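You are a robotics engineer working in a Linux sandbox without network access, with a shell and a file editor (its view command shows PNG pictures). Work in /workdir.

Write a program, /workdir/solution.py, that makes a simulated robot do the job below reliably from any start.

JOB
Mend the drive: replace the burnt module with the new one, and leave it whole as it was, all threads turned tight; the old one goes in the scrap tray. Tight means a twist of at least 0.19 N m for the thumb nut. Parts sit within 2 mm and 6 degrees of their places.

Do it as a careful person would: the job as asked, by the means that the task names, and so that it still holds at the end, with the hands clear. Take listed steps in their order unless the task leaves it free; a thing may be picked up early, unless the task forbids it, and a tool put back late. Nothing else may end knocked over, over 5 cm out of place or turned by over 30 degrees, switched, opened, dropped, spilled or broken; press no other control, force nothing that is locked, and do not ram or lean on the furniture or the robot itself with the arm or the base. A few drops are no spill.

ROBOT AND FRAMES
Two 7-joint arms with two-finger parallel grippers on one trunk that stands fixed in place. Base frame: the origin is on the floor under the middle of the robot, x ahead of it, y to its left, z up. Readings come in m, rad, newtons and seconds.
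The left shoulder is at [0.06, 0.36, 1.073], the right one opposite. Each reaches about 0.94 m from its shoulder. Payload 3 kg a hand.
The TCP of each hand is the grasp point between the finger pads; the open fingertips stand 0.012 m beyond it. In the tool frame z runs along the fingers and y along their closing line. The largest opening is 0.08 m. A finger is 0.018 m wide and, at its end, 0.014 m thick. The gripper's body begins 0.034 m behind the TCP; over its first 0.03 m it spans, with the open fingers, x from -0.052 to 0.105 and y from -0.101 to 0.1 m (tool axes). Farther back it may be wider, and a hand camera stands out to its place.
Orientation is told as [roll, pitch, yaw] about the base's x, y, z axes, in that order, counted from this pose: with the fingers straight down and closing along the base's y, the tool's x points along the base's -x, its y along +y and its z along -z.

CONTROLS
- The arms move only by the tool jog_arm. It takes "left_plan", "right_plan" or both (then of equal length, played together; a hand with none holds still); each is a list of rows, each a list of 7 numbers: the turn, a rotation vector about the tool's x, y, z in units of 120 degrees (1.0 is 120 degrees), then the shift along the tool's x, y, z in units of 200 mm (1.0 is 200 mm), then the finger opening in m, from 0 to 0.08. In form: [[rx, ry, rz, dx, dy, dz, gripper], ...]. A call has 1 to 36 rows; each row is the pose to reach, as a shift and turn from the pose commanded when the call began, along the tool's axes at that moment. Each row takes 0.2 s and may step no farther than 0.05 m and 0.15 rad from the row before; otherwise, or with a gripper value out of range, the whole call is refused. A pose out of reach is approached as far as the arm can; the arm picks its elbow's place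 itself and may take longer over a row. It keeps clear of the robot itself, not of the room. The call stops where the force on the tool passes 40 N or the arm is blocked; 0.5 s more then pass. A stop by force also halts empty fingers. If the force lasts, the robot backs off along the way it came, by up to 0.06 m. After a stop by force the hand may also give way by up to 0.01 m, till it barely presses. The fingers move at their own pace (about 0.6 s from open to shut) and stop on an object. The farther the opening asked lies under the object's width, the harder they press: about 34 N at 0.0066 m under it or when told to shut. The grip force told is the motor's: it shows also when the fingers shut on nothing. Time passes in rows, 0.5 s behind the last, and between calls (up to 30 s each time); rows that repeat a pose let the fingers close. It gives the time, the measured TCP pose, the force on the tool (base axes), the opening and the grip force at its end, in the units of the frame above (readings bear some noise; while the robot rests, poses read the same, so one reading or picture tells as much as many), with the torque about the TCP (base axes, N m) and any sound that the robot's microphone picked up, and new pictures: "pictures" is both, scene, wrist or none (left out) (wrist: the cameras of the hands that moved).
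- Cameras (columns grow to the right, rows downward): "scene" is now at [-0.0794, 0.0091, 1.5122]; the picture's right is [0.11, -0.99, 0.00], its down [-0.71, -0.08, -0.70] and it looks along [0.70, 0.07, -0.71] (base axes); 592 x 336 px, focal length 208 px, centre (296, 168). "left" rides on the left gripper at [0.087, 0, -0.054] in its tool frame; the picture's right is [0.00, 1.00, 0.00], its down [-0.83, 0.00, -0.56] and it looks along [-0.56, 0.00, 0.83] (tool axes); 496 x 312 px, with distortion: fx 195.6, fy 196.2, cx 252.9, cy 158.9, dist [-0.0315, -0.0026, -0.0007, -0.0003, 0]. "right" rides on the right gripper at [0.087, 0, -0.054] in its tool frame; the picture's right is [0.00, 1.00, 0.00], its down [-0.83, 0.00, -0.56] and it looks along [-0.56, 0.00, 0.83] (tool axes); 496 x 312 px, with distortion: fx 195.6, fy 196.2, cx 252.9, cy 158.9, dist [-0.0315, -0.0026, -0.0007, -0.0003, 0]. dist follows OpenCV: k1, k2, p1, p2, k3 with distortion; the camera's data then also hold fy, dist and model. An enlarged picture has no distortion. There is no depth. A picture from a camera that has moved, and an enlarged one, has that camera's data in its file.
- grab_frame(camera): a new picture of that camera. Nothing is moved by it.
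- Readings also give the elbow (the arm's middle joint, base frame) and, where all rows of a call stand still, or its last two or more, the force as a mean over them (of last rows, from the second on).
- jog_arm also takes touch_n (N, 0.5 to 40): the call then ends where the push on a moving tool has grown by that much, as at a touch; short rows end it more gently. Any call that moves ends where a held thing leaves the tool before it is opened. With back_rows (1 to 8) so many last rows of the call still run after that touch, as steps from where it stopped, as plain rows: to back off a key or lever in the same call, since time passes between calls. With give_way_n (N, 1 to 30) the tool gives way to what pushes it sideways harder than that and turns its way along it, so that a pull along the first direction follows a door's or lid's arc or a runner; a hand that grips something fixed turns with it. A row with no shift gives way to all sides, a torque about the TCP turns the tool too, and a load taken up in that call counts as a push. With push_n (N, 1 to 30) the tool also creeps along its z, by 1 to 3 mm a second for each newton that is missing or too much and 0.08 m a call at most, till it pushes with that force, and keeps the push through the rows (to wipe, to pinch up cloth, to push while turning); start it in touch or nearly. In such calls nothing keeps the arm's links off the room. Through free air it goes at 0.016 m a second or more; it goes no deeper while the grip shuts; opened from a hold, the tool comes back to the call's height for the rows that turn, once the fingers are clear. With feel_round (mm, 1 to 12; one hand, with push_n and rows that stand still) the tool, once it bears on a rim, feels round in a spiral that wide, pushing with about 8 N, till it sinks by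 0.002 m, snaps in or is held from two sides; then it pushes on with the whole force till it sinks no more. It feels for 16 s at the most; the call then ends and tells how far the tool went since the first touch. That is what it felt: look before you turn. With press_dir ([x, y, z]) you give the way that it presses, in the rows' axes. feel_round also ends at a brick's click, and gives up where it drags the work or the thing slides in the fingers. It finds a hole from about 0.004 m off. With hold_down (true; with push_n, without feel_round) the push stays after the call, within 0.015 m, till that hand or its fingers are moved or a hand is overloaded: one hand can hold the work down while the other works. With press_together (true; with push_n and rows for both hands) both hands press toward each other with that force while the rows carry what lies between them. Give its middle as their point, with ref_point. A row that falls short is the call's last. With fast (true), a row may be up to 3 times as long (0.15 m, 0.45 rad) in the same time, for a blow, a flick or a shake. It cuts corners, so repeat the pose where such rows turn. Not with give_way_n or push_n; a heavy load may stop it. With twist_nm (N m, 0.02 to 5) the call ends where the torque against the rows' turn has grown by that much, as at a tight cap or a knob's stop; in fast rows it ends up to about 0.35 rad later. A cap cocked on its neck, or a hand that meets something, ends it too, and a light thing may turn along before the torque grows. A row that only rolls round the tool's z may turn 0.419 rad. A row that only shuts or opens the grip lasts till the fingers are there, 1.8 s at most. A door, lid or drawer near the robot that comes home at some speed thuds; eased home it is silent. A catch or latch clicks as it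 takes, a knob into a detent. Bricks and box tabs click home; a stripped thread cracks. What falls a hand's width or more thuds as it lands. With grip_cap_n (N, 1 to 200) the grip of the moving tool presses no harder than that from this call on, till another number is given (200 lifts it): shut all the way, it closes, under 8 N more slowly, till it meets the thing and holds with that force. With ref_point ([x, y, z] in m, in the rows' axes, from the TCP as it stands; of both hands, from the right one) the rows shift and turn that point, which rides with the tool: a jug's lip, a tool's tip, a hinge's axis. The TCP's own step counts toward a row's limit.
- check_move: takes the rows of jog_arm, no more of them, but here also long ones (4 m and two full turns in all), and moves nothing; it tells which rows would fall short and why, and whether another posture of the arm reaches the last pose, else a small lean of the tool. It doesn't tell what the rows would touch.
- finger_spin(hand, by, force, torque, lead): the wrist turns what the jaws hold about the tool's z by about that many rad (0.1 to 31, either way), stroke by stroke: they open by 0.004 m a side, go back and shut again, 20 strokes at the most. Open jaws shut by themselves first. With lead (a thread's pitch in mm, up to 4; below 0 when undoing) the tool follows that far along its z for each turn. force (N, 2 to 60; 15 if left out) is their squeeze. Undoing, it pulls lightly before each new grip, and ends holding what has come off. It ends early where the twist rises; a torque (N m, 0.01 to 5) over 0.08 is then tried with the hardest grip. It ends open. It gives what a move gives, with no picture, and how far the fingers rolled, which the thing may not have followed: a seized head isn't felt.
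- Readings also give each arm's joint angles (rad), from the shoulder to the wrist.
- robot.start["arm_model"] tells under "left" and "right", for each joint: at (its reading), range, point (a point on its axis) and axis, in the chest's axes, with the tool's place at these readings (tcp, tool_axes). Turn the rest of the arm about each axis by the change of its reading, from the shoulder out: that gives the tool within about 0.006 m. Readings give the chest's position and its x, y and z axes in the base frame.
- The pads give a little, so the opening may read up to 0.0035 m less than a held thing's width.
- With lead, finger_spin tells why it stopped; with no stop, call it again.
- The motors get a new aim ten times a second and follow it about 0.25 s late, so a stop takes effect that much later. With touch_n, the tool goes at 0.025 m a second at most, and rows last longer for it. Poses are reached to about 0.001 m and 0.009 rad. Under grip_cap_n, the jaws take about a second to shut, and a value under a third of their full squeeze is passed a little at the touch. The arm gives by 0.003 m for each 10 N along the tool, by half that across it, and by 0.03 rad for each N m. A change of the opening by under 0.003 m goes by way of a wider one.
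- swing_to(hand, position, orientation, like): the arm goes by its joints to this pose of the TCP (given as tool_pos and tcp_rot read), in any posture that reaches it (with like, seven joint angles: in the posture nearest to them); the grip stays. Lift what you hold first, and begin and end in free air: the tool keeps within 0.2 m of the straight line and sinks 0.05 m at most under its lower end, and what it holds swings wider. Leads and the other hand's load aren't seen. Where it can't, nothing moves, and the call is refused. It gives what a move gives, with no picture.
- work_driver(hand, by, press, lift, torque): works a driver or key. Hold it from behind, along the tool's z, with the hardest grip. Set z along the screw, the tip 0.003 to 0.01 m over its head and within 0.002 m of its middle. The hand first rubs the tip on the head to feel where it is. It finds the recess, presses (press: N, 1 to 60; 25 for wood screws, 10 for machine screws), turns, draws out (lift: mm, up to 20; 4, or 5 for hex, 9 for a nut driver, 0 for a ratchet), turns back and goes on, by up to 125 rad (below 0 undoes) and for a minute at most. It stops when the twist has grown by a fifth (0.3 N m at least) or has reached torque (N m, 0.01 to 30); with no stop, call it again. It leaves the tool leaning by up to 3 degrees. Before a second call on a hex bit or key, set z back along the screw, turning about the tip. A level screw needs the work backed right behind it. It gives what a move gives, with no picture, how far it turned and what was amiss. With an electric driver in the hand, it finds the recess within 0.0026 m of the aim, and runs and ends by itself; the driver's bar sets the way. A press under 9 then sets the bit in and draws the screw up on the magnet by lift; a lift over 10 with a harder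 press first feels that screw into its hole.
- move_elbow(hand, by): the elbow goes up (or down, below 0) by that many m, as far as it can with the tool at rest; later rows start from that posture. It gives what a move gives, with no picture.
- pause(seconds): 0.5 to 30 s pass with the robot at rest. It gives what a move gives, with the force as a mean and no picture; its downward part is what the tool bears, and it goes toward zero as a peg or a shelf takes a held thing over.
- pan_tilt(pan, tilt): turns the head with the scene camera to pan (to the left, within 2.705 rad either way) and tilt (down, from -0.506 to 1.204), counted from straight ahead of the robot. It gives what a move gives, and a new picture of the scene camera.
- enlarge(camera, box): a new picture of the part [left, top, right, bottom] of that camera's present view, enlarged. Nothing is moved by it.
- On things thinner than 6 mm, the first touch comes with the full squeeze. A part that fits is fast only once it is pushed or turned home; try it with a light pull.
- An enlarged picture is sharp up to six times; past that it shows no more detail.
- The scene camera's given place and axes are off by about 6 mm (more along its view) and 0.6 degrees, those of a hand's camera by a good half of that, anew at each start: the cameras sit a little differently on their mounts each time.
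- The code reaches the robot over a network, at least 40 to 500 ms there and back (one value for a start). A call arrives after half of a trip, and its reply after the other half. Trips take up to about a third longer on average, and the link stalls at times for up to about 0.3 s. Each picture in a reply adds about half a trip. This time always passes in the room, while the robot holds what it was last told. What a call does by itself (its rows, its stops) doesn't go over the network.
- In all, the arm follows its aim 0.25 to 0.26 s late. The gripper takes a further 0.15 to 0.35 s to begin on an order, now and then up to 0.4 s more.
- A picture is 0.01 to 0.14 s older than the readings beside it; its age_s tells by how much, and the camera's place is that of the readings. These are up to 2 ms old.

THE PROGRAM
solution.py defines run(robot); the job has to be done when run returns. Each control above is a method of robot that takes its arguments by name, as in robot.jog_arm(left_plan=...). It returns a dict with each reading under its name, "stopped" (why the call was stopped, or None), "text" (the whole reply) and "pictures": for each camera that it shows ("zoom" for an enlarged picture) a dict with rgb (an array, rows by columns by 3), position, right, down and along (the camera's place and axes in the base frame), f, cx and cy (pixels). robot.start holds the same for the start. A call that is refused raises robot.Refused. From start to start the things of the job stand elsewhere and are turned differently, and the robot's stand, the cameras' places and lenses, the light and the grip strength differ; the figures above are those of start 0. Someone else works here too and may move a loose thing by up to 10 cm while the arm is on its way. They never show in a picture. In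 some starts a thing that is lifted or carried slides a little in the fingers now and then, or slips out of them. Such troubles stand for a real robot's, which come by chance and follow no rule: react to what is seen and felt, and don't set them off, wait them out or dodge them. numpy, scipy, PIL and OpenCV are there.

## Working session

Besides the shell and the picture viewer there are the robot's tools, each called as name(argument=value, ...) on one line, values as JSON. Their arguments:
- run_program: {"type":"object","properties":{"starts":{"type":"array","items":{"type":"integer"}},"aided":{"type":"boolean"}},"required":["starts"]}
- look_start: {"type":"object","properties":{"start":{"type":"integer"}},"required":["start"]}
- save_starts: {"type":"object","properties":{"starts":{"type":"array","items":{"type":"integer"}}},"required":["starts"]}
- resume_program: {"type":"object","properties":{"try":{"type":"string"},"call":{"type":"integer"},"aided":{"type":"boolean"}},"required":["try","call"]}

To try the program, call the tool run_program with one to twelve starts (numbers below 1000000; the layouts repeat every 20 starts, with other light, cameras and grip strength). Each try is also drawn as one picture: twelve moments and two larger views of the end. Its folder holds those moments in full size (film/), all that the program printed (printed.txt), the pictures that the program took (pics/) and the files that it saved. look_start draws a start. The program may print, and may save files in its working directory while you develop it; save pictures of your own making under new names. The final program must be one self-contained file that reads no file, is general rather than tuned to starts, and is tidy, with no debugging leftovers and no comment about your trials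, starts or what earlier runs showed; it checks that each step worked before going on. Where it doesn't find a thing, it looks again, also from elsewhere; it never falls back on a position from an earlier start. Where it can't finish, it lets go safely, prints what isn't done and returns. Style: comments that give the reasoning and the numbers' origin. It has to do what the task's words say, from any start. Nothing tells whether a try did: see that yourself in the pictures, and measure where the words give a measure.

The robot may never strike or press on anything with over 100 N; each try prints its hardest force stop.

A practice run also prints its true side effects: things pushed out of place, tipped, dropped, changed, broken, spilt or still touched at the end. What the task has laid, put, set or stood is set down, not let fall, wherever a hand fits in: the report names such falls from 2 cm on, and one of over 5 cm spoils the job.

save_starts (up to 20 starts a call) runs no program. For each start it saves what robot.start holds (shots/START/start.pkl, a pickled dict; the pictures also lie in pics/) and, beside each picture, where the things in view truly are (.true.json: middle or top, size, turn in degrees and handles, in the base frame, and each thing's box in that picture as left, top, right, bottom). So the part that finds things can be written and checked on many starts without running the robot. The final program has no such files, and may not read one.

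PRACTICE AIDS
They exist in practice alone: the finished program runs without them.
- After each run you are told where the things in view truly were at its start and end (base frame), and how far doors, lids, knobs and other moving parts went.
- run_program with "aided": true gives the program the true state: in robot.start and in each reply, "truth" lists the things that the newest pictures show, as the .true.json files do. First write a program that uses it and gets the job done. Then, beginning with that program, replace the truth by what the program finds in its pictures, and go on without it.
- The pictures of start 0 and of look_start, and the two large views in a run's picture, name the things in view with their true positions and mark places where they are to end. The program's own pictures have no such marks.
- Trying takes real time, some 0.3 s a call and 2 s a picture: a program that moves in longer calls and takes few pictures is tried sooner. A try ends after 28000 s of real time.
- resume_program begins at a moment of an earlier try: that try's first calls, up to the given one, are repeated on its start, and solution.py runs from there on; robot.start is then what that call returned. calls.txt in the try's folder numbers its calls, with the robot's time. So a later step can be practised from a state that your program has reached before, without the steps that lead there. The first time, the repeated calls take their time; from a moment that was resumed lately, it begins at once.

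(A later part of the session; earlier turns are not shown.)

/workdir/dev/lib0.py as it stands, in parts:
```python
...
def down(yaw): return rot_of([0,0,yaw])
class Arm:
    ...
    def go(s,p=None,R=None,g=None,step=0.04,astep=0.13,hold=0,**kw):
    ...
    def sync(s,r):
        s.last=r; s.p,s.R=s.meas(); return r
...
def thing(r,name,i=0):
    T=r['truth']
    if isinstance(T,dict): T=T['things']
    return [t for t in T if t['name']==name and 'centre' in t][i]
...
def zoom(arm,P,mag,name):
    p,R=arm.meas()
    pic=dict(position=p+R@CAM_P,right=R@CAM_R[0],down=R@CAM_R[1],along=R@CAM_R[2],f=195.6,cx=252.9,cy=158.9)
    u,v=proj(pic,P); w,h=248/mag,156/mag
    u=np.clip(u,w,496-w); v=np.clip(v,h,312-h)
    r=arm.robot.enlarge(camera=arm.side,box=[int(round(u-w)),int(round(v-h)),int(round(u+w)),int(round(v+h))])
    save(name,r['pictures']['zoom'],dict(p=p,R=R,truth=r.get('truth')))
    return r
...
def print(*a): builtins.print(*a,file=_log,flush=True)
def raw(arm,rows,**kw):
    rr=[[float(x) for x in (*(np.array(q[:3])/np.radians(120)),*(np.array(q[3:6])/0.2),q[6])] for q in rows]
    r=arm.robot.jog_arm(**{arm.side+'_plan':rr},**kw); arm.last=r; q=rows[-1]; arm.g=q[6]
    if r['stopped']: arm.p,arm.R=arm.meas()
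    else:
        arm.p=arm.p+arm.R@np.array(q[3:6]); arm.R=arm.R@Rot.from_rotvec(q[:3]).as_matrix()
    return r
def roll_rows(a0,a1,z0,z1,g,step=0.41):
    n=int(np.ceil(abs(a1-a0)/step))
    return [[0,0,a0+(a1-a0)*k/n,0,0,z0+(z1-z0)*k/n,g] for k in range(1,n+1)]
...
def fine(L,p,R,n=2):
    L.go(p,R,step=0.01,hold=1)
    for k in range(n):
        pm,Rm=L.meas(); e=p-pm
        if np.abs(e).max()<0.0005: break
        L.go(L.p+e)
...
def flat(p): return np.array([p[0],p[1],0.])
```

```bash
cd /workdir; for s in 3 2 1 7; do echo == $s; cat runs/023_start$s/log.txt | sed -e "s/'motor', //; s/'finge', /G/; s/'thumb', /N/g; s/, \[0.74, 0.83.\]//" | cut -c1-250; done
```

```text
== 3
grip t 9.5 tool 50.9 T 0.03 False [(-129.0), (G-129.0, [0.813, 0.823]), (N-129.0, [0.823, 0.838]), (N-129.0, [0.823, 0.838])] []
thr 0.1 t 10.5 tool 50.4 T -0.14 True [(-129.0), (G-129.0, [0.813, 0.823]), (N-129.0, [0.823, 0.838]), (N-129.0, [0.823, 0.838])] []
thr 0.15 t 15.1 tool 49.7 T -0.19 True [(-129.0), (G-129.0, [0.813, 0.823]), (N-128.0, [0.823, 0.838]), (N-129.0, [0.823, 0.838])] []
thr 0.2 t 19.8 tool 49.0 T -0.23 True [(-129.0), (G-129.0, [0.813, 0.823]), (N-127.0, [0.823, 0.838]), (N-129.0, [0.823, 0.838])] []
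thr 0.25 t 26.9 tool 30.5 T -0.22 True [(-129.0), (G-129.0, [0.813, 0.823]), (N-127.0, [0.823, 0.838]), (N-129.0, [0.823, 0.838])] []
thr 0.3 t 31.7 tool 28.5 T -0.02 True [(-129.0), (G-129.0, [0.813, 0.823]), (N-129.0, [0.823, 0.838]), (N-129.0, [0.823, 0.838])] []
thr 0.35 t 36.4 tool 27.6 T -0.12 True [(-129.0), (G-129.0, [0.813, 0.823]), (N-129.0, [0.823, 0.838]), (N-129.0, [0.823, 0.838])] []
thr 0.4 t 41.1 tool 27.0 T -0.08 True [(-129.0), (G-129.0, [0.813, 0.823]), (N-129.0, [0.823, 0.838]), (N-129.0, [0.823, 0.838])] []
thr 0.5 t 45.7 tool 26.8 T 0.01 True [(-129.0), (G-129.0, [0.813, 0.823]), (N-129.0, [0.823, 0.838]), (N-129.0, [0.823, 0.838])] []
thr 0.6 t 56.1 tool -18.1 T 0.49 False [(-129.0), (G-129.0, [0.813, 0.823]), (N-129.0, [0.823, 0.838]), (N-129.0, [0.823, 0.838])] []
push t 62.4 tool -47.5 T 0.09 False [(-129.0), (G-129.0, [0.813, 0.823]), (N-129.0, [0.823, 0.838]), (N-129.0, [0.823, 0.838])] []
push t 65.0 tool -75.5 T 0.57 False [(-129.0), (G-129.0, [0.813, 0.823]), (N-129.0, [0.823, 0.838]), (N-129.0, [0.823, 0.838])] []
push t 67.7 tool -104.7 T 0.3 False [(-134.0), (G-134.0, [0.813, 0.823]), (N-135.0, [0.823, 0.838]), (N-134.0, [0.823, 0.838])] []
== 2
grip t 10.5 tool 61.1 T 0.03 False [(-119.0), (G-119.0, [0.813, 0.823]), (N-119.0, [0.823, 0.838]), (N-119.0, [0.823, 0.838])] []
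undo t 11.9 tool 66.4 T -0.17 False [(-119.0), (G-119.0, [0.813, 0.823]), (N-118.0, [0.823, 0.838]), (N-119.0, [0.823, 0.838])] []
undo t 13.2 tool 72.2 T -0.05 False [(-119.0), (G-119.0, [0.813, 0.823]), (N-118.0, [0.823, 0.838]), (N-119.0, [0.823, 0.838])] []
undo t 14.5 tool 78.4 T 0.08 False [(-119.0), (G-119.0, [0.813, 0.823]), (N-119.0, [0.823, 0.838]), (N-119.0, [0.823, 0.838])] []
undo t 15.8 tool 83.6 T -0.21 False [(-119.0), (G-119.0, [0.813, 0.823]), (N-118.0, [0.823, 0.838]), (N-119.0, [0.823, 0.838])] []
undo t 17.1 tool 89.2 T -0.24 False [(-119.0), (G-119.0, [0.813, 0.823]), (N-113.0, [0.823, 0.838]), (N-119.0, [0.823, 0.838])] []
undo t 18.3 tool 95.0 T -0.16 False [(-119.0), (G-119.0, [0.813, 0.823]), (N-108.0, [0.823, 0.838]), (N-119.0, [0.823, 0.838])] []
undo t 19.5 tool 100.9 T -0.11 False [(-119.0), (G-118.0, [0.813, 0.823]), (N-102.0, [0.823, 0.838]), (N-119.0, [0.823, 0.838])] []
undo t 20.8 tool 106.8 T -0.07 False [(-119.0), (G-118.0, [0.813, 0.823]), (N-96.0, [0.823, 0.838]), (N-119.0, [0.823, 0.838])] []
undo t 22.1 tool 112.6 T 0.01 False [(-119.0), (G-118.0, [0.813, 0.823]), (N-90.0, [0.823, 0.838]), (N-119.0, [0.823, 0.838])] []
undo t 23.4 tool 118.1 T 0.01 False [(-119.0), (G-118.0, [0.813, 0.823]), (N-85.0, [0.823, 0.838]), (N-119.0, [0.823, 0.838])] []
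undo t 24.7 tool 123.9 T 0.0 False [(-119.0), (G-118.0, [0.813, 0.823]), (N-79.0, [0.823, 0.838]), (N-119.0, [0.823, 0.838])] []
undo t 26.0 tool 129.7 T -0.03 False [(-118.0), (G-118.0, [0.813, 0.823]), (N-73.0, [0.823, 0.838]), (N-118.0, [0.823, 0.838])] []
undo t 27.3 tool 135.7 T 0.0 False [(-118.0), (G-118.0, [0.813, 0.823]), (N-67.0, [0.823, 0.838]), (N-118.0, [0.823, 0.838])] []
undo t 28.8 tool 141.3 T 0.0 False [(-118.0), (G-118.0, [0.813, 0.823]), (N-61.0, [0.823, 0.838]), (N-118.0, [0.823, 0.838])] []
redo t 30.1 tool 135.6 T -0.02 False [(-118.0), (G-118.0, [0.813, 0.823]), (N-67.0, [0.823, 0.838]), (N-118.0, [0.823, 0.838])] []
redo t 31.4 tool 129.8 T -0.02 False [(-118.0), (G-118.0, [0.813, 0.823]), (N-73.0, [0.823, 0.838]), (N-118.0, [0.823, 0.838])] []
redo t 32.6 tool 124.0 T 0.05 False [(-118.0), (G-118.0, [0.813, 0.823]), (N-79.0, [0.823, 0.838]), (N-118.0, [0.823, 0.838])] []
redo t 33.9 tool 118.6 T -0.02 False [(-118.0), (G-118.0, [0.813, 0.823]), (N-84.0, [0.823, 0.838]), (N-118.0, [0.823, 0.838])] []
redo t 35.2 tool 112.5 T 0.05 False [(-118.0), (G-118.0, [0.813, 0.823]), (N-90.0, [0.823, 0.838]), (N-118.0, [0.823, 0.838])] []
redo t 36.6 tool 107.1 T 0.06 False [(-118.0), (G-118.0, [0.813, 0.823]), (N-96.0, [0.823, 0.838]), (N-118.0, [0.823, 0.838])] []
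redo t 37.9 tool 101.4 T 0.1 False [(-118.0), (G-118.0, [0.813, 0.823]), (N-101.0, [0.823, 0.838]), (N-118.0, [0.823, 0.838])] []
redo t 39.2 tool 95.8 T 0.21 False [(-118.0), (G-118.0, [0.813, 0.823]), (N-107.0, [0.823, 0.838]), (N-118.0, [0.823, 0.838])] []
redo t 40.5 tool 90.4 T 0.27 False [(-118.0), (G-118.0, [0.813, 0.823]), (N-112.0, [0.823, 0.838]), (N-118.0, [0.823, 0.838])] []
redo t 41.8 tool 84.6 T 0.3 False [(-119.0), (G-119.0, [0.813, 0.823]), (N-117.0, [0.823, 0.838]), (N-119.0, [0.823, 0.838])] []
redo t 43.0 tool 79.5 T 0.65 False [(-120.0), (G-120.0, [0.813, 0.823]), (N-120.0, [0.823, 0.838]), (N-120.0, [0.823, 0.838])] []
redo t 44.3 tool 73.5 T 0.5 False [(-120.0), (G-120.0, [0.813, 0.823]), (N-120.0, [0.823, 0.838]), (N-120.0, [0.823, 0.838])] []
redo t 45.6 tool 67.5 T 0.37 False [(-120.0), (G-120.0, [0.813, 0.823]), (N-120.0, [0.823, 0.838]), (N-120.0, [0.823, 0.838])] []
redo t 46.9 tool 61.6 T 0.27 False [(-120.0), (G-120.0, [0.813, 0.823]), (N-120.0, [0.823, 0.838]), (N-120.0, [0.823, 0.838])] []
redo t 48.1 tool 55.6 T 0.15 False [(-120.0), (G-120.0, [0.813, 0.823]), (N-120.0, [0.823, 0.838]), (N-120.0, [0.823, 0.838])] []
redo t 49.4 tool 49.7 T 0.03 False [(-120.0), (G-120.0, [0.813, 0.823]), (N-120.0, [0.823, 0.838]), (N-120.0, [0.823, 0.838])] []
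redo t 50.7 tool 43.5 T -0.05 False [(-120.0), (G-120.0, [0.813, 0.823]), (N-120.0, [0.823, 0.838]), (N-120.0, [0.823, 0.838])] []
redo t 51.9 tool 38.4 T 0.12 False [(-120.0), (G-120.0, [0.813, 0.823]), (N-120.0, [0.823, 0.838]), (N-120.0, [0.823, 0.838])] []
redo t 53.2 tool 33.3 T 0.49 False [(-121.0), (G-121.0, [0.813, 0.823]), (N-121.0, [0.823, 0.838]), (N-121.0, [0.823, 0.838])] []
redo t 54.5 tool 27.4 T 0.56 False [(-122.0), (G-122.0, [0.813, 0.823]), (N-122.0, [0.823, 0.838]), (N-122.0, [0.823, 0.838])] []
redo t 55.8 tool 21.6 T 0.42 False [(-122.0), (G-122.0, [0.813, 0.823]), (N-122.0, [0.823, 0.838]), (N-122.0, [0.823, 0.838])] []
redo t 57.1 tool 15.8 T 0.33 False [(-122.0), (G-122.0, [0.813, 0.823]), (N-122.0, [0.823, 0.838]), (N-122.0, [0.823, 0.838])] []
redo t 58.4 tool 9.6 T 0.23 False [(-122.0), (G-122.0, [0.813, 0.823]), (N-122.0, [0.823, 0.838]), (N-122.0, [0.823, 0.838])] []
redo t 59.7 tool 3.7 T 0.07 False [(-122.0), (G-122.0, [0.813, 0.823]), (N-122.0, [0.823, 0.838]), (N-122.0, [0.823, 0.838])] []
== 1
grip t 9.2 tool 16.8 T -0.02 False [(-163.0), (G-163.0, [0.813, 0.823]), (N-163.0, [0.823, 0.838]), (N-163.0, [0.823, 0.838])] []
undo t 10.6 tool 74.3 T 0.02 False [(-163.0), (G-163.0, [0.813, 0.823]), (N-128.0, [0.823, 0.838]), (N-163.0, [0.823, 0.838])] []
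      TEXT ['fingers rolled: 0.209', 'strokes: 2', 'stopped: the twist at the wrist rose to the torque asked for']
spin 0.19 t 23.7 tool 51.0 T 0.02 True [(-163.0), (G-163.0, [0.813, 0.823]), (N-152.0, [0.823, 0.838]), (N-163.0, [0.823, 0.838])] []
      TEXT ['fingers rolled: 0.035', 'strokes: 2', 'stopped: the twist at the wrist rose to the torque asked for']
spin 0.25 t 37.4 tool 42.3 T 0.02 True [(-163.0), (G-163.0, [0.813, 0.823]), (N-155.0, [0.823, 0.838]), (N-163.0, [0.823, 0.838])] []
      TEXT ['fingers rolled: 3.002', 'strokes: 2']
spin 0.35 t 48.3 tool -129.7 T 0.01 False [(-163.0), (G-163.0, [0.813, 0.823]), (N-155.0, [0.823, 0.838]), (N-163.0, [0.823, 0.838])] []
== 7
grip t 9.8 tool 46.9 T -0.01 False [(-133.0), (G-133.0, [0.813, 0.823]), (N-133.0, [0.823, 0.838]), (N-133.0, [0.823, 0.838])] []
undo t 12.5 tool 149.5 T -0.04 False [(-131.0), (G-131.0, [0.813, 0.823]), (N-53.0, [0.823, 0.838]), (N-131.0, [0.823, 0.838])] []
speed 0.4 t 14.0 tool 85.7 T 0.04 True [(-131.0), (G-131.0, [0.813, 0.823]), (N-117.0, [0.823, 0.838]), (N-131.0, [0.823, 0.838])] []
undo t 15.2 tool 149.6 T 0.01 False [(-131.0), (G-131.0, [0.813, 0.823]), (N-53.0, [0.823, 0.838]), (N-131.0, [0.823, 0.838])] []
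speed 0.2 t 17.2 tool 86.6 T 0.03 True [(-131.0), (G-131.0, [0.813, 0.823]), (N-116.0, [0.823, 0.838]), (N-131.0, [0.823, 0.838])] []
undo t 18.6 tool 150.0 T -0.02 False [(-131.0), (G-131.0, [0.813, 0.823]), (N-53.0, [0.823, 0.838]), (N-131.0, [0.823, 0.838])] []
speed 0.1 t 21.5 tool 91.5 T -0.04 True [(-131.0), (G-131.0, [0.813, 0.823]), (N-111.0, [0.823, 0.838]), (N-131.0, [0.823, 0.838])] []
undo t 22.9 tool 150.0 T -0.03 False [(-131.0), (G-131.0, [0.813, 0.823]), (N-53.0, [0.823, 0.838]), (N-131.0, [0.823, 0.838])] []
speed 0.05 t 25.3 tool 64.6 T 0.14 True [(-133.0), (G-133.0, [0.813, 0.823]), (N-133.0, [0.823, 0.838]), (N-133.0, [0.823, 0.838])] []
```

```bash
cd /workdir; cat > dev/e20.py <<'EOF'
def run(robot):
    L=Arm(robot,'left'); Rr=Arm(robot,'right')
    nuts=[np.array(thing(robot.start,'thumb nut',i)['centre']) for i in range(2)]
    Rr.go([0.35,-0.40,1.15])
    def state(tag):
        h=[l for l in L.last['text'].split('\n') if 'hear' in l]; T=L.last['left_torque'][2]; y=np.degrees(L.last['left_tcp_rot'][2]); st=L.last['stopped'] is not None; t=L.last['time_s']
        r=zoom(L,L.p-Z*0.01,1.2,'x'); g=lambda n:thing(r,n)
        print(tag,'t',t,'tool',round(y),'z',L.last['left_tool_pos'][2],'T',T,'F',L.last['left_ft_force'],L.last['left_finger_gap'],'STOP' if st else '','D',g('motor drive')['yaw'],'G',g('finger guard')['foot_top_z'],'N',g('thumb nut')['yaw'],g('thumb nut')['centre'][2],g('thumb nut')['foot_top_z'],h)
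        return r
    S=4.712; G=0.0205
    n=nuts[0]; L.go([n[0],n[1],0.88],down(-1.2),g=0.04); raw(L,roll_rows(0,L.last['left_joint angles'][6]+3.1,0,0,0.036)); fine(L,flat(n)+Z*0.8395,L.R)
    for k in range(11):
        g=0.0 if k==0 else G
        raw(L,[[0,0,0,0,0,0,g]]+roll_rows(0,-S,0,-S/6283,g))
        if k>=6:
            p=L.p; r=L.go(L.p+Z*0.005,step=0.001,touch_n=3.5); state('pull')
            if not r['stopped']: break
            L.go(p)
        raw(L,[[0,0,0,0,0,0,0.034]]+roll_rows(0,S,0,0,0.034))
    L.go(L.p+Z*0.006); state('off')
    var=int(abs(thing(robot.start,'motor drive')['yaw']))%4
    raw(L,roll_rows(0,0.3*var,0,0,G))
    L.go(L.p-Z*0.016,step=0.0015,touch_n=[3,6,3,6][var]); state('touch')
    r=raw(L,roll_rows(0,S-0.3*var,0,0,G,0.3),push_n=[2,3,5,8][var]); L.sync(r); state('start')
    for k in range(10):
        raw(L,[[0,0,0,0,0,0,0.034]]+roll_rows(0,-S,0,0,0.034)); raw(L,[[0,0,0,0,0,0,G]])
        r=raw(L,roll_rows(0,S,0,S/6283,G),twist_nm=0.12); state('turn')
        if r['stopped']: break
    raw(L,[[0,0,0,0,0,0,0.034]]+roll_rows(0,L.last['left_joint angles'][6]-1.6,0,0,0.034)); raw(L,[[0,0,0,0,0,0,0.0]])
    for k in range(20):
        raw(L,[[0,0,0.15,0,0,0,0.0]]); state('step')
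EOF
cat dev/lib0.py dev/e20.py > solution.py
```

```text
(no output)
```

run_program(starts=[3,2,12,10], aided=true)

```text
start 3: the program ran to its end; ended at 158 s after 106 calls; force stops 0; side effects: wj drive nut0 is still touched; picture: runs/024_start3/film.png
truly, at the start (base frame, m): motor drive middle [0.768, 0.138, 0.787], turned -129.0 degrees; new module middle [0.445, 0.008, 0.755], turned -60.0 degrees; drive heat sink middle [0.768, 0.138, 0.786], turned -129.0 degrees; drive fan middle [0.768, 0.138, 0.805], turned -129.0 degrees; finger guard middle [0.768, 0.138, 0.818], turned -129.0 degrees; thumb nut middle [0.791, 0.166, 0.83], turned -129.0 degrees; thumb nut middle [0.746, 0.11, 0.83], turned -129.0 degrees; scrap tray top [0.558, -0.093, 0.744], turned 166.0 degrees; scrap tray middle [0.558, -0.093, 0.752], turned 166.0 degrees; spares plate middle [0.445, 0.008, 0.744], turned -150.0 degrees; motor drive leaflet middle [0.798, -0.119, 0.873], turned -135.0 degrees
truly, at the end (base frame, m): motor drive middle [0.767, 0.136, 0.787], turned -134.0 degrees; new module middle [0.445, 0.008, 0.755], turned -60.0 degrees; drive heat sink middle [0.767, 0.136, 0.786], turned -134.0 degrees; drive fan middle [0.767, 0.136, 0.805], turned -134.0 degrees; finger guard middle [0.767, 0.137, 0.818], turned -134.0 degrees; thumb nut middle [0.792, 0.162, 0.83], turned 141.0 degrees; thumb nut middle [0.742, 0.11, 0.83], turned -134.0 degrees; burnt module middle [0.767, 0.136, 0.767], turned -134.0 degrees; scrap tray top [0.558, -0.093, 0.744], turned 166.0 degrees; mini reel middle [0.919, 0.285, 0.793], turned -135.0 degrees; mini reel middle [0.943, 0.309, 0.793], turned -135.0 degrees; placer nozzle middle [0.868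, 0.371, 0.769], turned -135.0 degrees; reel stand middle [0.933, 0.343, 0.751], turned -135.0 degrees; mini reel middle [0.967, 0.333, 0.793], turned -135.0 degrees; placer nozzle middle [0.904, 0.408, 0.769], turned -135.0 degrees; mini reel middle [0.991, 0.357, 0.793], turned -135.0 degrees

start 2: the program ran to its end; ended at 192 s after 110 calls; force stops 0; side effects: wj drive nut0 is still touched; picture: runs/024_start2/film.png
truly, at the start (base frame, m): motor drive middle [0.66, 0.194, 0.787], turned -119.0 degrees; new module middle [0.415, 0.03, 0.755], turned -27.0 degrees; drive heat sink middle [0.66, 0.193, 0.786], turned -119.0 degrees; drive fan middle [0.66, 0.193, 0.805], turned -119.0 degrees; finger guard middle [0.66, 0.194, 0.818], turned -119.0 degrees; thumb nut middle [0.677, 0.225, 0.83], turned -119.0 degrees; thumb nut middle [0.643, 0.162, 0.83], turned -119.0 degrees; scrap tray top [0.53, -0.049, 0.744], turned -135.0 degrees; spares plate middle [0.415, 0.03, 0.744], turned -117.0 degrees; scrap tray middle [0.53, -0.049, 0.752], turned -135.0 degrees
truly, at the end (base frame, m): motor drive middle [0.649, 0.203, 0.787], turned -145.0 degrees; new module middle [0.415, 0.03, 0.755], turned -27.0 degrees; drive heat sink middle [0.649, 0.203, 0.786], turned -145.0 degrees; drive fan middle [0.649, 0.203, 0.805], turned -145.0 degrees; finger guard middle [0.649, 0.203, 0.818], turned -145.0 degrees; thumb nut middle [0.678, 0.224, 0.83], turned 37.0 degrees; thumb nut middle [0.619, 0.182, 0.83], turned -145.0 degrees; scrap tray top [0.53, -0.049, 0.744], turned -135.0 degrees; motor drive leaflet middle [0.814, -0.012, 0.873], turned -136.0 degrees; mini reel middle [0.919, 0.356, 0.793], turned -135.0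 degrees; placer nozzle middle [0.868, 0.442, 0.769], turned -135.0 degrees; mini reel middle [0.943, 0.38, 0.793], turned -135.0 degrees; scrap tray middle [0.53, -0.049, 0.752], turned -135.0 degrees; reel stand middle [0.933, 0.414, 0.751], turned -135.0 degrees; spares plate middle [0.415, 0.03, 0.744], turned -117.0 degrees; mini reel middle [0.967, 0.404, 0.793], turned -135.0 degrees

start 12: the program crashed; ended at 89 s after 34 calls; force stops 0; side effects: wj drive nut0 is still touched; picture: runs/024_start12/film.png
truly, at the start (base frame, m): motor drive middle [0.743, 0.097, 0.787], turned -120.0 degrees; new module middle [0.44, -0.056, 0.755], turned -47.0 degrees; drive heat sink middle [0.743, 0.097, 0.786], turned -120.0 degrees; drive fan middle [0.743, 0.097, 0.805], turned -120.0 degrees; finger guard middle [0.743, 0.097, 0.818], turned -120.0 degrees; thumb nut middle [0.761, 0.128, 0.83], turned -120.0 degrees; thumb nut middle [0.725, 0.066, 0.83], turned -120.0 degrees; scrap tray top [0.53, -0.191, 0.744], turned -135.0 degrees; motor drive leaflet middle [0.807, -0.182, 0.873], turned -134.0 degrees; scrap tray middle [0.53, -0.191, 0.752], turned -135.0 degrees; spares plate middle [0.44, -0.056, 0.744], turned -137.0 degrees; placer nozzle middle [0.868, 0.3, 0.769], turned -135.0 degrees
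truly, at the end (base frame, m): motor drive middle [0.744, 0.097, 0.787], turned -120.0 degrees; new module middle [0.44, -0.056, 0.755], turned -47.0 degrees; drive heat sink middle [0.744, 0.097, 0.786], turned -120.0 degrees; drive fan middle [0.744, 0.097, 0.805], turned -120.0 degrees; finger guard middle [0.745, 0.097, 0.818], turned -120.0 degrees; thumb nut middle [0.762, 0.128, 0.848], turned 137.0 degrees; thumb nut middle [0.726, 0.066, 0.83], turned -120.0 degrees; scrap tray top [0.53, -0.191, 0.744], turned -135.0 degrees; mini reel middle [0.919, 0.214, 0.793], turned -135.0 degrees; placer nozzle middle [0.868, 0.3, 0.769], turned -135.0 degrees; mini reel middle [0.943, 0.238, 0.793], turned -135.0 degrees; reel stand middle [0.933, 0.272, 0.751], turned -135.0 degrees; mini reel middle [0.967, 0.262, 0.793], turned -135.0 degrees; placer nozzle middle [0.904, 0.337, 0.769], turned -135.0 degrees; mini reel middle [0.991, 0.286, 0.793], turned -135.0 degrees; motor drive leaflet middle [0.807, -0.182, 0.873], turned -134.0 degrees
Traceback (most recent call last):
  File "solution.py", line 111, in run
    raw(L,roll_rows(0,0.3*var,0,0,G))
    ~~~^^^^^^^^^^^^^^^^^^^^^^^^^^^^^^
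  File "solution.py", line 68, in raw
    r=arm.robot.jog_arm(**{arm.side+'_plan':rr},**kw); arm.last=r; q=rows[-1]; arm.g=q[6]
Refused: the rows must be a list of 1 to 36 entries

start 10: the program ran to its end; ended at 201 s after 117 calls; force stops 0; side effects: wj drive nut0 is still touched; picture: runs/024_start10/film.png
truly, at the start (base frame, m): motor drive middle [0.701, 0.069, 0.787], turned -134.0 degrees; new module middle [0.439, -0.028, 0.755], turned -44.0 degrees; drive heat sink middle [0.701, 0.069, 0.786], turned -134.0 degrees; drive fan middle [0.701, 0.069, 0.805], turned -134.0 degrees; finger guard middle [0.701, 0.069, 0.818], turned -134.0 degrees; thumb nut middle [0.726, 0.095, 0.83], turned -134.0 degrees; thumb nut middle [0.677, 0.043, 0.83], turned -134.0 degrees; scrap tray top [0.601, -0.12, 0.744], turned -135.0 degrees; scrap tray middle [0.601, -0.12, 0.752], turned -135.0 degrees; spares plate middle [0.439, -0.028, 0.744], turned -134.0 degrees; motor drive leaflet middle [0.84, -0.134, 0.873], turned -135.0 degrees
truly, at the end (base frame, m): motor drive middle [0.692, 0.081, 0.787], turned -159.0 degrees; new module middle [0.439, -0.028, 0.755], turned -44.0 degrees; drive heat sink middle [0.692, 0.081, 0.786], turned -159.0 degrees; drive fan middle [0.692, 0.081, 0.805], turned -159.0 degrees; finger guard middle [0.692, 0.081, 0.818], turned -159.0 degrees; thumb nut middle [0.725, 0.094, 0.83], turned -19.0 degrees; thumb nut middle [0.658, 0.068, 0.83], turned -159.0 degrees; scrap tray top [0.601, -0.12, 0.744], turned -135.0 degrees; motor drive leaflet middle [0.84, -0.134, 0.873], turned -135.0 degrees; scrap tray middle [0.601, -0.12, 0.752], turned -135.0 degrees; spares plate middle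 [0.439, -0.028, 0.744], turned -134.0 degrees; mini reel middle [0.989, 0.285, 0.793], turned -135.0 degrees; placer nozzle middle [0.938, 0.371, 0.769], turned -135.0 degrees; mini reel middle [1.013, 0.309, 0.793], turned -135.0 degrees; reel stand middle [1.003, 0.343, 0.751], turned -135.0 degrees; mini reel middle [1.037, 0.333, 0.793], turned -135.0 degrees
```

```bash
cd /workdir; for s in 3 2 12 10; do echo == $s; grep -v STOPPED runs/024_start$s/log.txt | sed -e 's/ t [0-9.]*//; s/F \[[^]]*\]//; s/ \[\]//; s/0\.8/./g' | awk 'NR<=22 || NR%3==0' | cut -c1-250; done
```

```text
== 3
pull tool 74 z .442 T 0.02  0.0237 STOP D -129.0 G [.13, .23] N -38.0 .36 [.28, .43]
pull tool 74 z .506 T 0.03  0.0238  D -129.0 G [.13, .23] N -129.0 .41 [.34, .49]
off tool 74 z .562 T 0.01  0.0238  D -129.0 G [.13, .23] N -129.0 .47 [.39, .55]
touch tool 57 z .496 T -0.04  0.0238 STOP D -129.0 G [.13, .23] N -146.0 .4 [.33, .48]
start tool 164 z .451 T 0.03  0.0238  D -129.0 G [.13, .23] N -39.0 .36 [.28, .43]
turn tool 164 z .428 T 0.0  0.0237  D -129.0 G [.13, .23] N 51.0 .35 [.28, .43]
turn tool 164 z .414 T 0.0  0.0239  D -129.0 G [.13, .23] N 141.0 .34 [.27, .42]
turn tool 164 z .406 T -0.04  0.024  D -129.0 G [.13, .23] N -129.0 .34 [.26, .41]
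turn tool 164 z .401 T -0.03  0.0239  D -129.0 G [.13, .23] N -38.0 .33 [.25, .4]
turn tool 164 z .39 T 0.0  0.0236  D -129.0 G [.13, .23] N 51.0 .32 [.25, .4]
turn tool 164 z .392 T -0.02  0.0237  D -129.0 G [.13, .23] N 141.0 .31 [.24, .39]
turn tool 164 z .379 T -0.05  0.0241  D -129.0 G [.13, .23] N -128.0 .31 [.23, .38]
turn tool 3 z .376 T -0.02  0.0241 STOP D -130.0 G [.13, .23] N 160.0 .3 [.23, .38]
step tool 69 z .378 T 0.19  0.025  D -129.0 G [.13, .23] N 152.0 .3 [.23, .38]
step tool 61 z .379 T 0.27  0.0249  D -129.0 G [.13, .23] N 146.0 .3 [.23, .38]
step tool 52 z .383 T 0.22  0.0249  D -129.0 G [.13, .23] N 146.0 .3 [.23, .38]
step tool 43 z .383 T 0.0  0.0244  D -129.0 G [.13, .23] N 146.0 .3 [.23, .38]
step tool 35 z .382 T 0.02  0.0236  D -129.0 G [.13, .23] N 146.0 .3 [.23, .38]
step tool 26 z .381 T 0.39  0.0244  D -129.0 G [.13, .23] N 146.0 .3 [.23, .38]
step tool 18 z .382 T 0.38  0.0248  D -129.0 G [.13, .23] N 146.0 .3 [.23, .38]
step tool 9 z .381 T 0.16  0.0251  D -129.0 G [.13, .23] N 146.0 .3 [.23, .38]
step tool 0 z .381 T 0.08  0.0244  D -129.0 G [.13, .23] N 146.0 .3 [.23, .38]
step tool -16 z .382 T 0.63  0.0239  D -129.0 G [.13, .23] N 146.0 .3 [.23, .38]
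step tool -43 z .382 T 0.14  0.0248  D -129.0 G [.13, .23] N 146.0 .3 [.23, .38]
step tool -68 z .38 T 0.48  0.0247  D -131.0 G [.13, .23] N 144.0 .3 [.23, .38]
step tool -94 z .381 T 0.09  0.0246  D -134.0 G [.13, .23] N 141.0 .3 [.23, .38]
== 2
pull tool 77 z .448 T 0.02  0.0236 STOP D -118.0 G [.13, .23] N -36.0 .36 [.28, .43]
pull tool 76 z .47 T 0.01  0.0237 STOP D -118.0 G [.13, .23] N -127.0 .36 [.29, .44]
pull tool 76 z .515 T 0.01  0.0236  D -118.0 G [.13, .23] N 143.0 .42 [.34, .49]
off tool 76 z .568 T -0.01  0.0236  D -118.0 G [.13, .23] N 143.0 .47 [.4, .55]
touch tool 24 z .501 T 0.01  0.0236 STOP D -118.0 G [.13, .23] N 92.0 .4 [.33, .48]
start tool 166 z .451 T 0.02  0.0236  D -118.0 G [.13, .23] N -126.0 .36 [.28, .43]
turn tool 166 z .403 T -0.04  0.0237  D -118.0 G [.13, .23] N -36.0 .35 [.28, .43]
turn tool 166 z .398 T -0.03  0.0235  D -118.0 G [.13, .23] N 54.0 .34 [.27, .42]
turn tool 166 z .394 T -0.02  0.0239  D -118.0 G [.13, .23] N 144.0 .34 [.26, .41]
turn tool 166 z .401 T 0.04  0.0237  D -118.0 G [.13, .23] N -127.0 .33 [.25, .4]
turn tool 166 z .382 T 0.0  0.0238  D -118.0 G [.13, .23] N -37.0 .32 [.25, .4]
turn tool 166 z .373 T 0.02  0.0237  D -118.0 G [.13, .23] N 53.0 .31 [.24, .39]
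turn tool 166 z .373 T -0.03  0.0238  D -118.0 G [.13, .23] N 143.0 .31 [.23, .38]
turn tool 10 z .369 T -0.03  0.0238 STOP D -119.0 G [.13, .23] N 78.0 .3 [.23, .38]
step tool 73 z .369 T 0.21  0.0253  D -119.0 G [.13, .23] N 69.0 .3 [.23, .38]
step tool 65 z .369 T 0.22  0.0253  D -119.0 G [.13, .23] N 63.0 .3 [.23, .38]
step tool 56 z .368 T 0.15  0.025  D -119.0 G [.13, .23] N 63.0 .3 [.23, .38]
step tool 47 z .368 T -0.16  0.0241  D -119.0 G [.13, .23] N 63.0 .3 [.23, .38]
step tool 39 z .368 T 0.45  0.0236  D -119.0 G [.13, .23] N 63.0 .3 [.23, .38]
step tool 31 z .368 T 0.44  0.0237  D -126.0 G [.13, .23] N 56.0 .3 [.23, .38]
step tool 22 z .367 T 0.43  0.0241  D -131.0 G [.13, .23] N 51.0 .3 [.23, .38]
step tool 13 z .368 T 0.34  0.0246  D -135.0 G [.13, .23] N 47.0 .3 [.23, .38]
step tool -4 z .371 T 0.14  0.0248  D -135.0 G [.13, .23] N 47.0 .3 [.23, .38]
step tool -30 z .375 T 0.43  0.0236  D -140.0 G [.13, .23] N 42.0 .3 [.23, .38]
step tool -56 z .377 T 0.14  0.0248  D -145.0 G [.13, .23] N 37.0 .3 [.23, .38]
step tool -81 z .382 T 0.6  0.0237  D -145.0 G [.13, .23] N 37.0 .3 [.23, .38]
== 12
pull tool 70 z .444 T -0.02  0.0236 STOP D -119.0 G [.13, .23] N -43.0 .36 [.28, .43]
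pull tool 69 z .467 T -0.01  0.0237 STOP D -119.0 G [.13, .23] N -133.0 .36 [.29, .44]
pull tool 69 z .523 T 0.0  0.0237  D -120.0 G [.13, .23] N 137.0 .43 [.35, .5]
off tool 69 z .577 T -0.02  0.0237  D -120.0 G [.13, .23] N 137.0 .48 [.4, .56]
== 10
pull tool 65 z .452 T -0.02  0.0236 STOP D -132.0 G [.13, .23] N -47.0 .36 [.28, .43]
pull tool 65 z .447 T 0.03  0.0237 STOP D -132.0 G [.13, .23] N -137.0 .36 [.29, .44]
pull tool 65 z .492 T 0.01  0.0238 STOP D -132.0 G [.13, .23] N 133.0 .39 [.31, .47]
pull tool 65 z .517 T -0.02  0.0237  D -132.0 G [.13, .23] N 43.0 .43 [.35, .5]
off tool 65 z .574 T -0.02  0.0237  D -132.0 G [.13, .23] N 43.0 .49 [.41, .56]
touch tool 31 z .45 T -0.01  0.0237 STOP D -132.0 G [.13, .23] N 8.0 .36 [.29, .44]
start tool 155 z .442 T 0.03  0.0237  D -132.0 G [.13, .23] N 133.0 .36 [.28, .43]
turn tool 155 z .411 T -0.05  0.0236  D -132.0 G [.13, .23] N -137.0 .35 [.27, .42]
turn tool 155 z .403 T 0.01  0.0234  D -132.0 G [.13, .23] N -47.0 .34 [.27, .42]
turn tool 155 z .4 T 0.0  0.0238  D -132.0 G [.13, .23] N 43.0 .33 [.26, .41]
turn tool 156 z .39 T -0.01  0.0239  D -132.0 G [.13, .23] N 133.0 .33 [.25, .4]
turn tool 155 z .383 T -0.05  0.024  D -132.0 G [.13, .23] N -137.0 .32 [.24, .39]
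turn tool 155 z .377 T -0.01  0.0233  D -132.0 G [.13, .23] N -47.0 .31 [.24, .39]
turn tool 155 z .358 T -0.04  0.0238  D -133.0 G [.13, .23] N 43.0 .3 [.23, .38]
turn tool 43 z .367 T 0.01  0.0235 STOP D -133.0 G [.13, .23] N 20.0 .3 [.23, .38]
step tool 66 z .363 T 0.29  0.0248  D -133.0 G [.13, .23] N 12.0 .3 [.23, .38]
step tool 57 z .363 T 0.33  0.025  D -133.0 G [.13, .23] N 7.0 .3 [.23, .38]
step tool 49 z .364 T 0.08  0.025  D -133.0 G [.13, .23] N 7.0 .3 [.23, .38]
step tool 40 z .366 T -0.04  0.0248  D -133.0 G [.13, .23] N 7.0 .3 [.23, .38]
step tool 31 z .368 T 0.04  0.0233  D -133.0 G [.13, .23] N 7.0 .3 [.23, .38]
step tool 23 z .367 T 0.57  0.0237  D -137.0 G [.13, .23] N 3.0 .3 [.23, .38]
step tool 14 z .367 T 0.4  0.0241  D -143.0 G [.13, .23] N -3.0 .3 [.23, .38]
step tool -3 z .368 T 0.28  0.0252  D -146.0 G [.13, .23] N -7.0 .3 [.23, .38]
step tool -29 z .374 T 0.25  0.0235  D -146.0 G [.13, .23] N -7.0 .3 [.23, .38]
step tool -54 z .373 T 0.34  0.025  D -156.0 G [.13, .23] N -16.0 .3 [.23, .38]
step tool -81 z .373 T -0.23  0.0237  D -156.0 G [.13, .23] N -16.0 .3 [.23, .38]
```

```bash
cd /workdir; cat > dev/ortho.py <<'EOF'
import sys,pickle,numpy as np,cv2
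sys.path.insert(0,'dev')
def proj(pic,P):
    q=np.asarray(P,float)-pic['position']; d=q@pic['along']; x=(q@pic['right'])/d; y=(q@pic['down'])/d
    ok=(d>0.01)&(x*x+y*y<3.2)
    if 'dist' in pic:
        k1,k2,p1,p2,k3=pic['dist']; r2=x*x+y*y; k=1+k1*r2+k2*r2*r2
        x,y=x*k+2*p1*x*y+p2*(r2+2*x*x),y*k+p1*(r2+2*y*y)+2*p2*x*y
    return np.where(ok,pic['cx']+pic['f']*x,-9),np.where(ok,pic['cy']+pic.get('fy',pic['f'])*y,-9)
def ortho(pic,z=0.74,res=0.0028):
    X,Y=np.meshgrid(np.arange(1.15,0.15,-res),np.arange(0.75,-0.35,-res),indexing='ij')
    u,v=proj(pic,np.stack([X,Y,X*0+z],-1))
    return cv2.remap(np.ascontiguousarray(pic['rgb']),u.astype('f'),v.astype('f'),cv2.INTER_LINEAR)
if __name__=='__main__':
    ims=[]
    for s in (0,2,3,4,5,6,8,9,14,15,17,19):
        p=pickle.load(open(f'runs/006_start{s}/sur_l.pkl','rb')); im=ortho(p)[:,:,::-1].copy(); cv2.putText(im,str(s),(5,15),0,.5,(0,255,255)); ims.append(im)
    cv2.imwrite('v/a.png',np.vstack([np.hstack(ims[i:i+4]) for i in (0,4,8)]))
EOF
python dev/ortho.py
```

```text
(no output)
```

View /workdir/v/a.png

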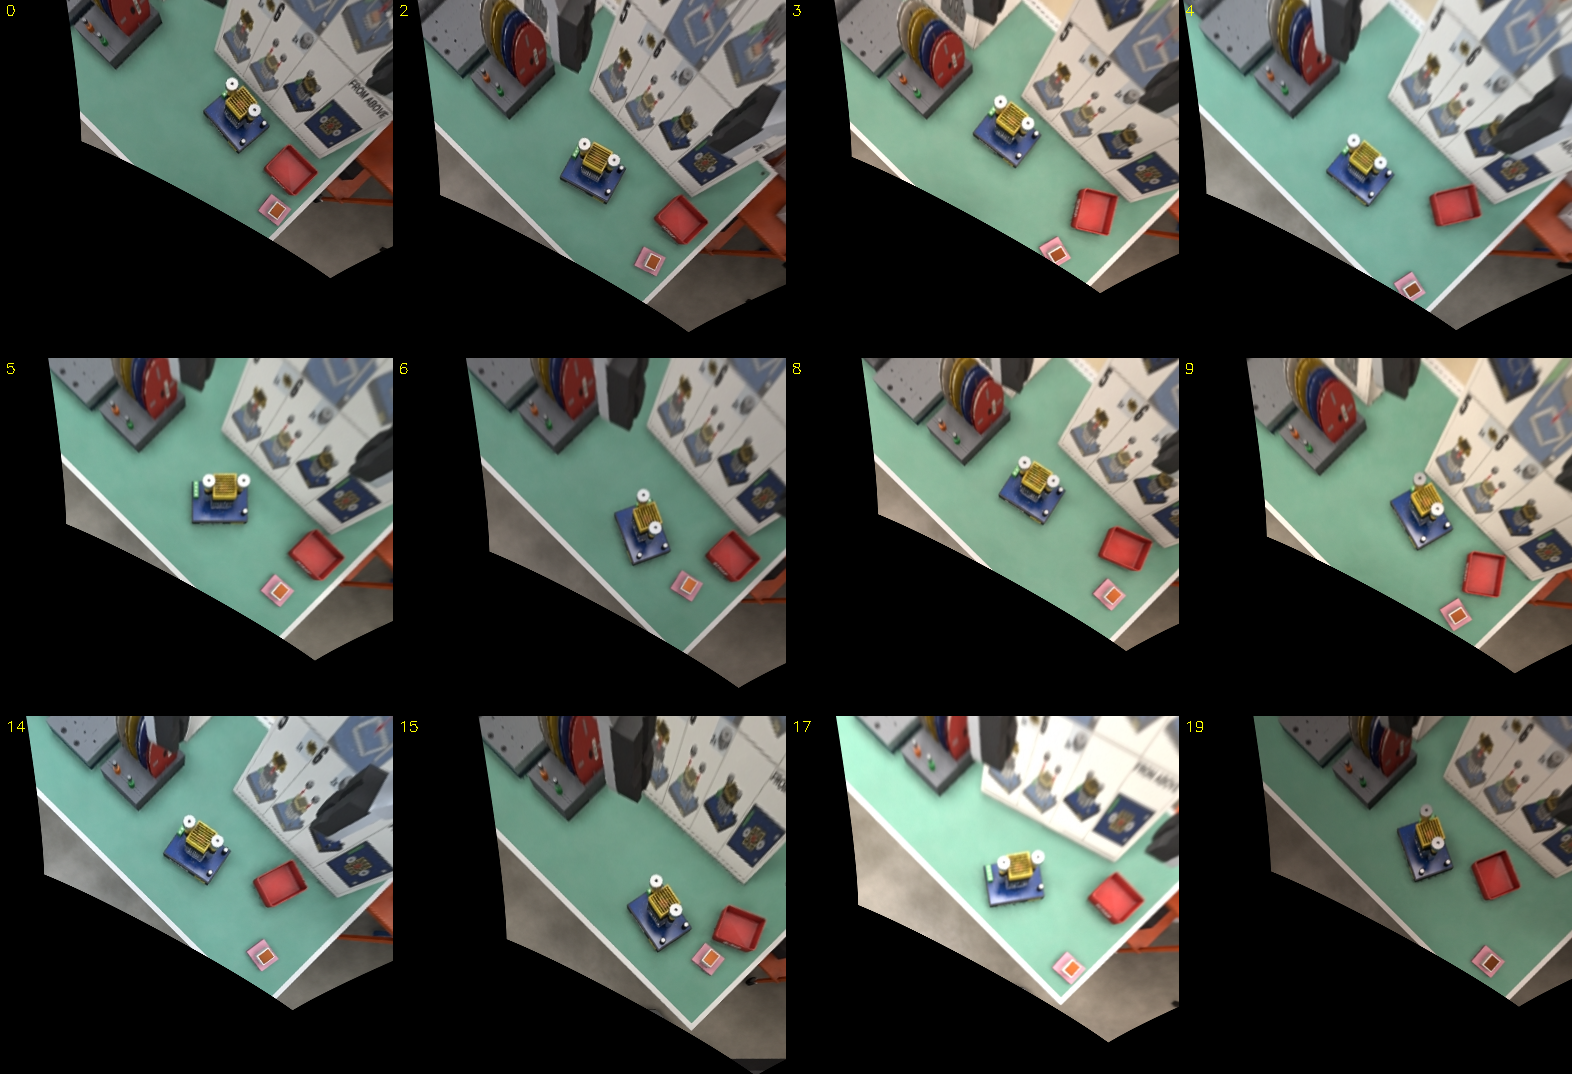

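```bash
cd /workdir; d=runs/016_start3; python - <<'EOF'
import cv2,numpy as np
d='runs/016_start3/'
ims=[cv2.resize(cv2.imread(d+n+'.png')[20:290,140:356],None,fx=2.4,fy=2.4,interpolation=cv2.INTER_CUBIC) for n in ('sink_table','fan_table','guard_table')]
ims[1]=(255*(ims[1]/255.)**0.6).astype('uint8')
a=np.hstack(ims)
b=cv2.resize(cv2.imread(d+'sink_before.png')[30:230,100:390],None,fx=2.68,fy=2.68,interpolation=cv2.INTER_CUBIC)
c=cv2.resize(cv2.imread(d+'new_table.png')[30:230,100:390],None,fx=2.68,fy=2.68,interpolation=cv2.INTER_CUBIC)
b=np.hstack([b,c]); w=min(a.shape[1],b.shape[1])
cv2.imwrite('v/a.png',np.vstack([a[:,:w],b[:,:w]]))
EOF
python - <<'EOF'
import pickle,numpy as np
np.set_printoptions(precision=6,suppress=True)
p=pickle.load(open('/workdir/runs/016_start3/sink_table.pkl','rb'))
print({k:v for k,v in p.items() if k not in('rgb','extra')}); print(p['extra']['p'],p['extra']['R'])
p=pickle.load(open('/workdir/shots/3/start.pkl','rb'))
print({k:v for k,v in p['pictures']['left'].items() if k not in('rgb','extra')}); print(p.keys())
EOF
```

```text
{'position': array([0.6879, 0.3904, 0.8844]), 'right': array([ 0.7081,  0.7061, -0.001 ]), 'down': array([ 0.5847, -0.5854,  0.5616]), 'along': array([ 0.396 , -0.3982, -0.8274]), 'f': 383.7, 'cx': 247.5, 'cy': 167.3, 'age_s': 0.026}
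[0.7493 0.329  0.8308] [[-0.705972  0.708239 -0.001412]
 [ 0.708237  0.705973  0.001416]
 [ 0.002     0.       -0.999998]]
{'position': array([0.4385, 0.3546, 1.1558]), 'right': array([-0.0005,  1.    , -0.0007]), 'down': array([0.8272, 0.0009, 0.5619]), 'along': array([ 0.5619, -0.0002, -0.8272]), 'f': 195.6, 'cx': 252.9, 'cy': 158.9, 'fy': 196.2, 'dist': array([-0.0315, -0.0026, -0.0007, -0.0003,  0.    ]), 'model': 'radial', 'age_s': 0.031}
dict_keys(['stopped', 'text', 'time_s', 'left_tool_pos', 'left_tcp_rot', 'left_ft_force', 'left_torque', 'left_finger_gap', 'left_gripper_force', 'left_joint angles', 'left_elbow', 'right_tool_pos', 'right_tcp_rot', 'right_ft_force', 'right_torque', 'right_finger_gap', 'right_gripper_force', 'right_joint angles', 'right_elbow', 'chest position', 'chest axes', 'head pan, tilt', 'pictures', 'arm_model'])
```

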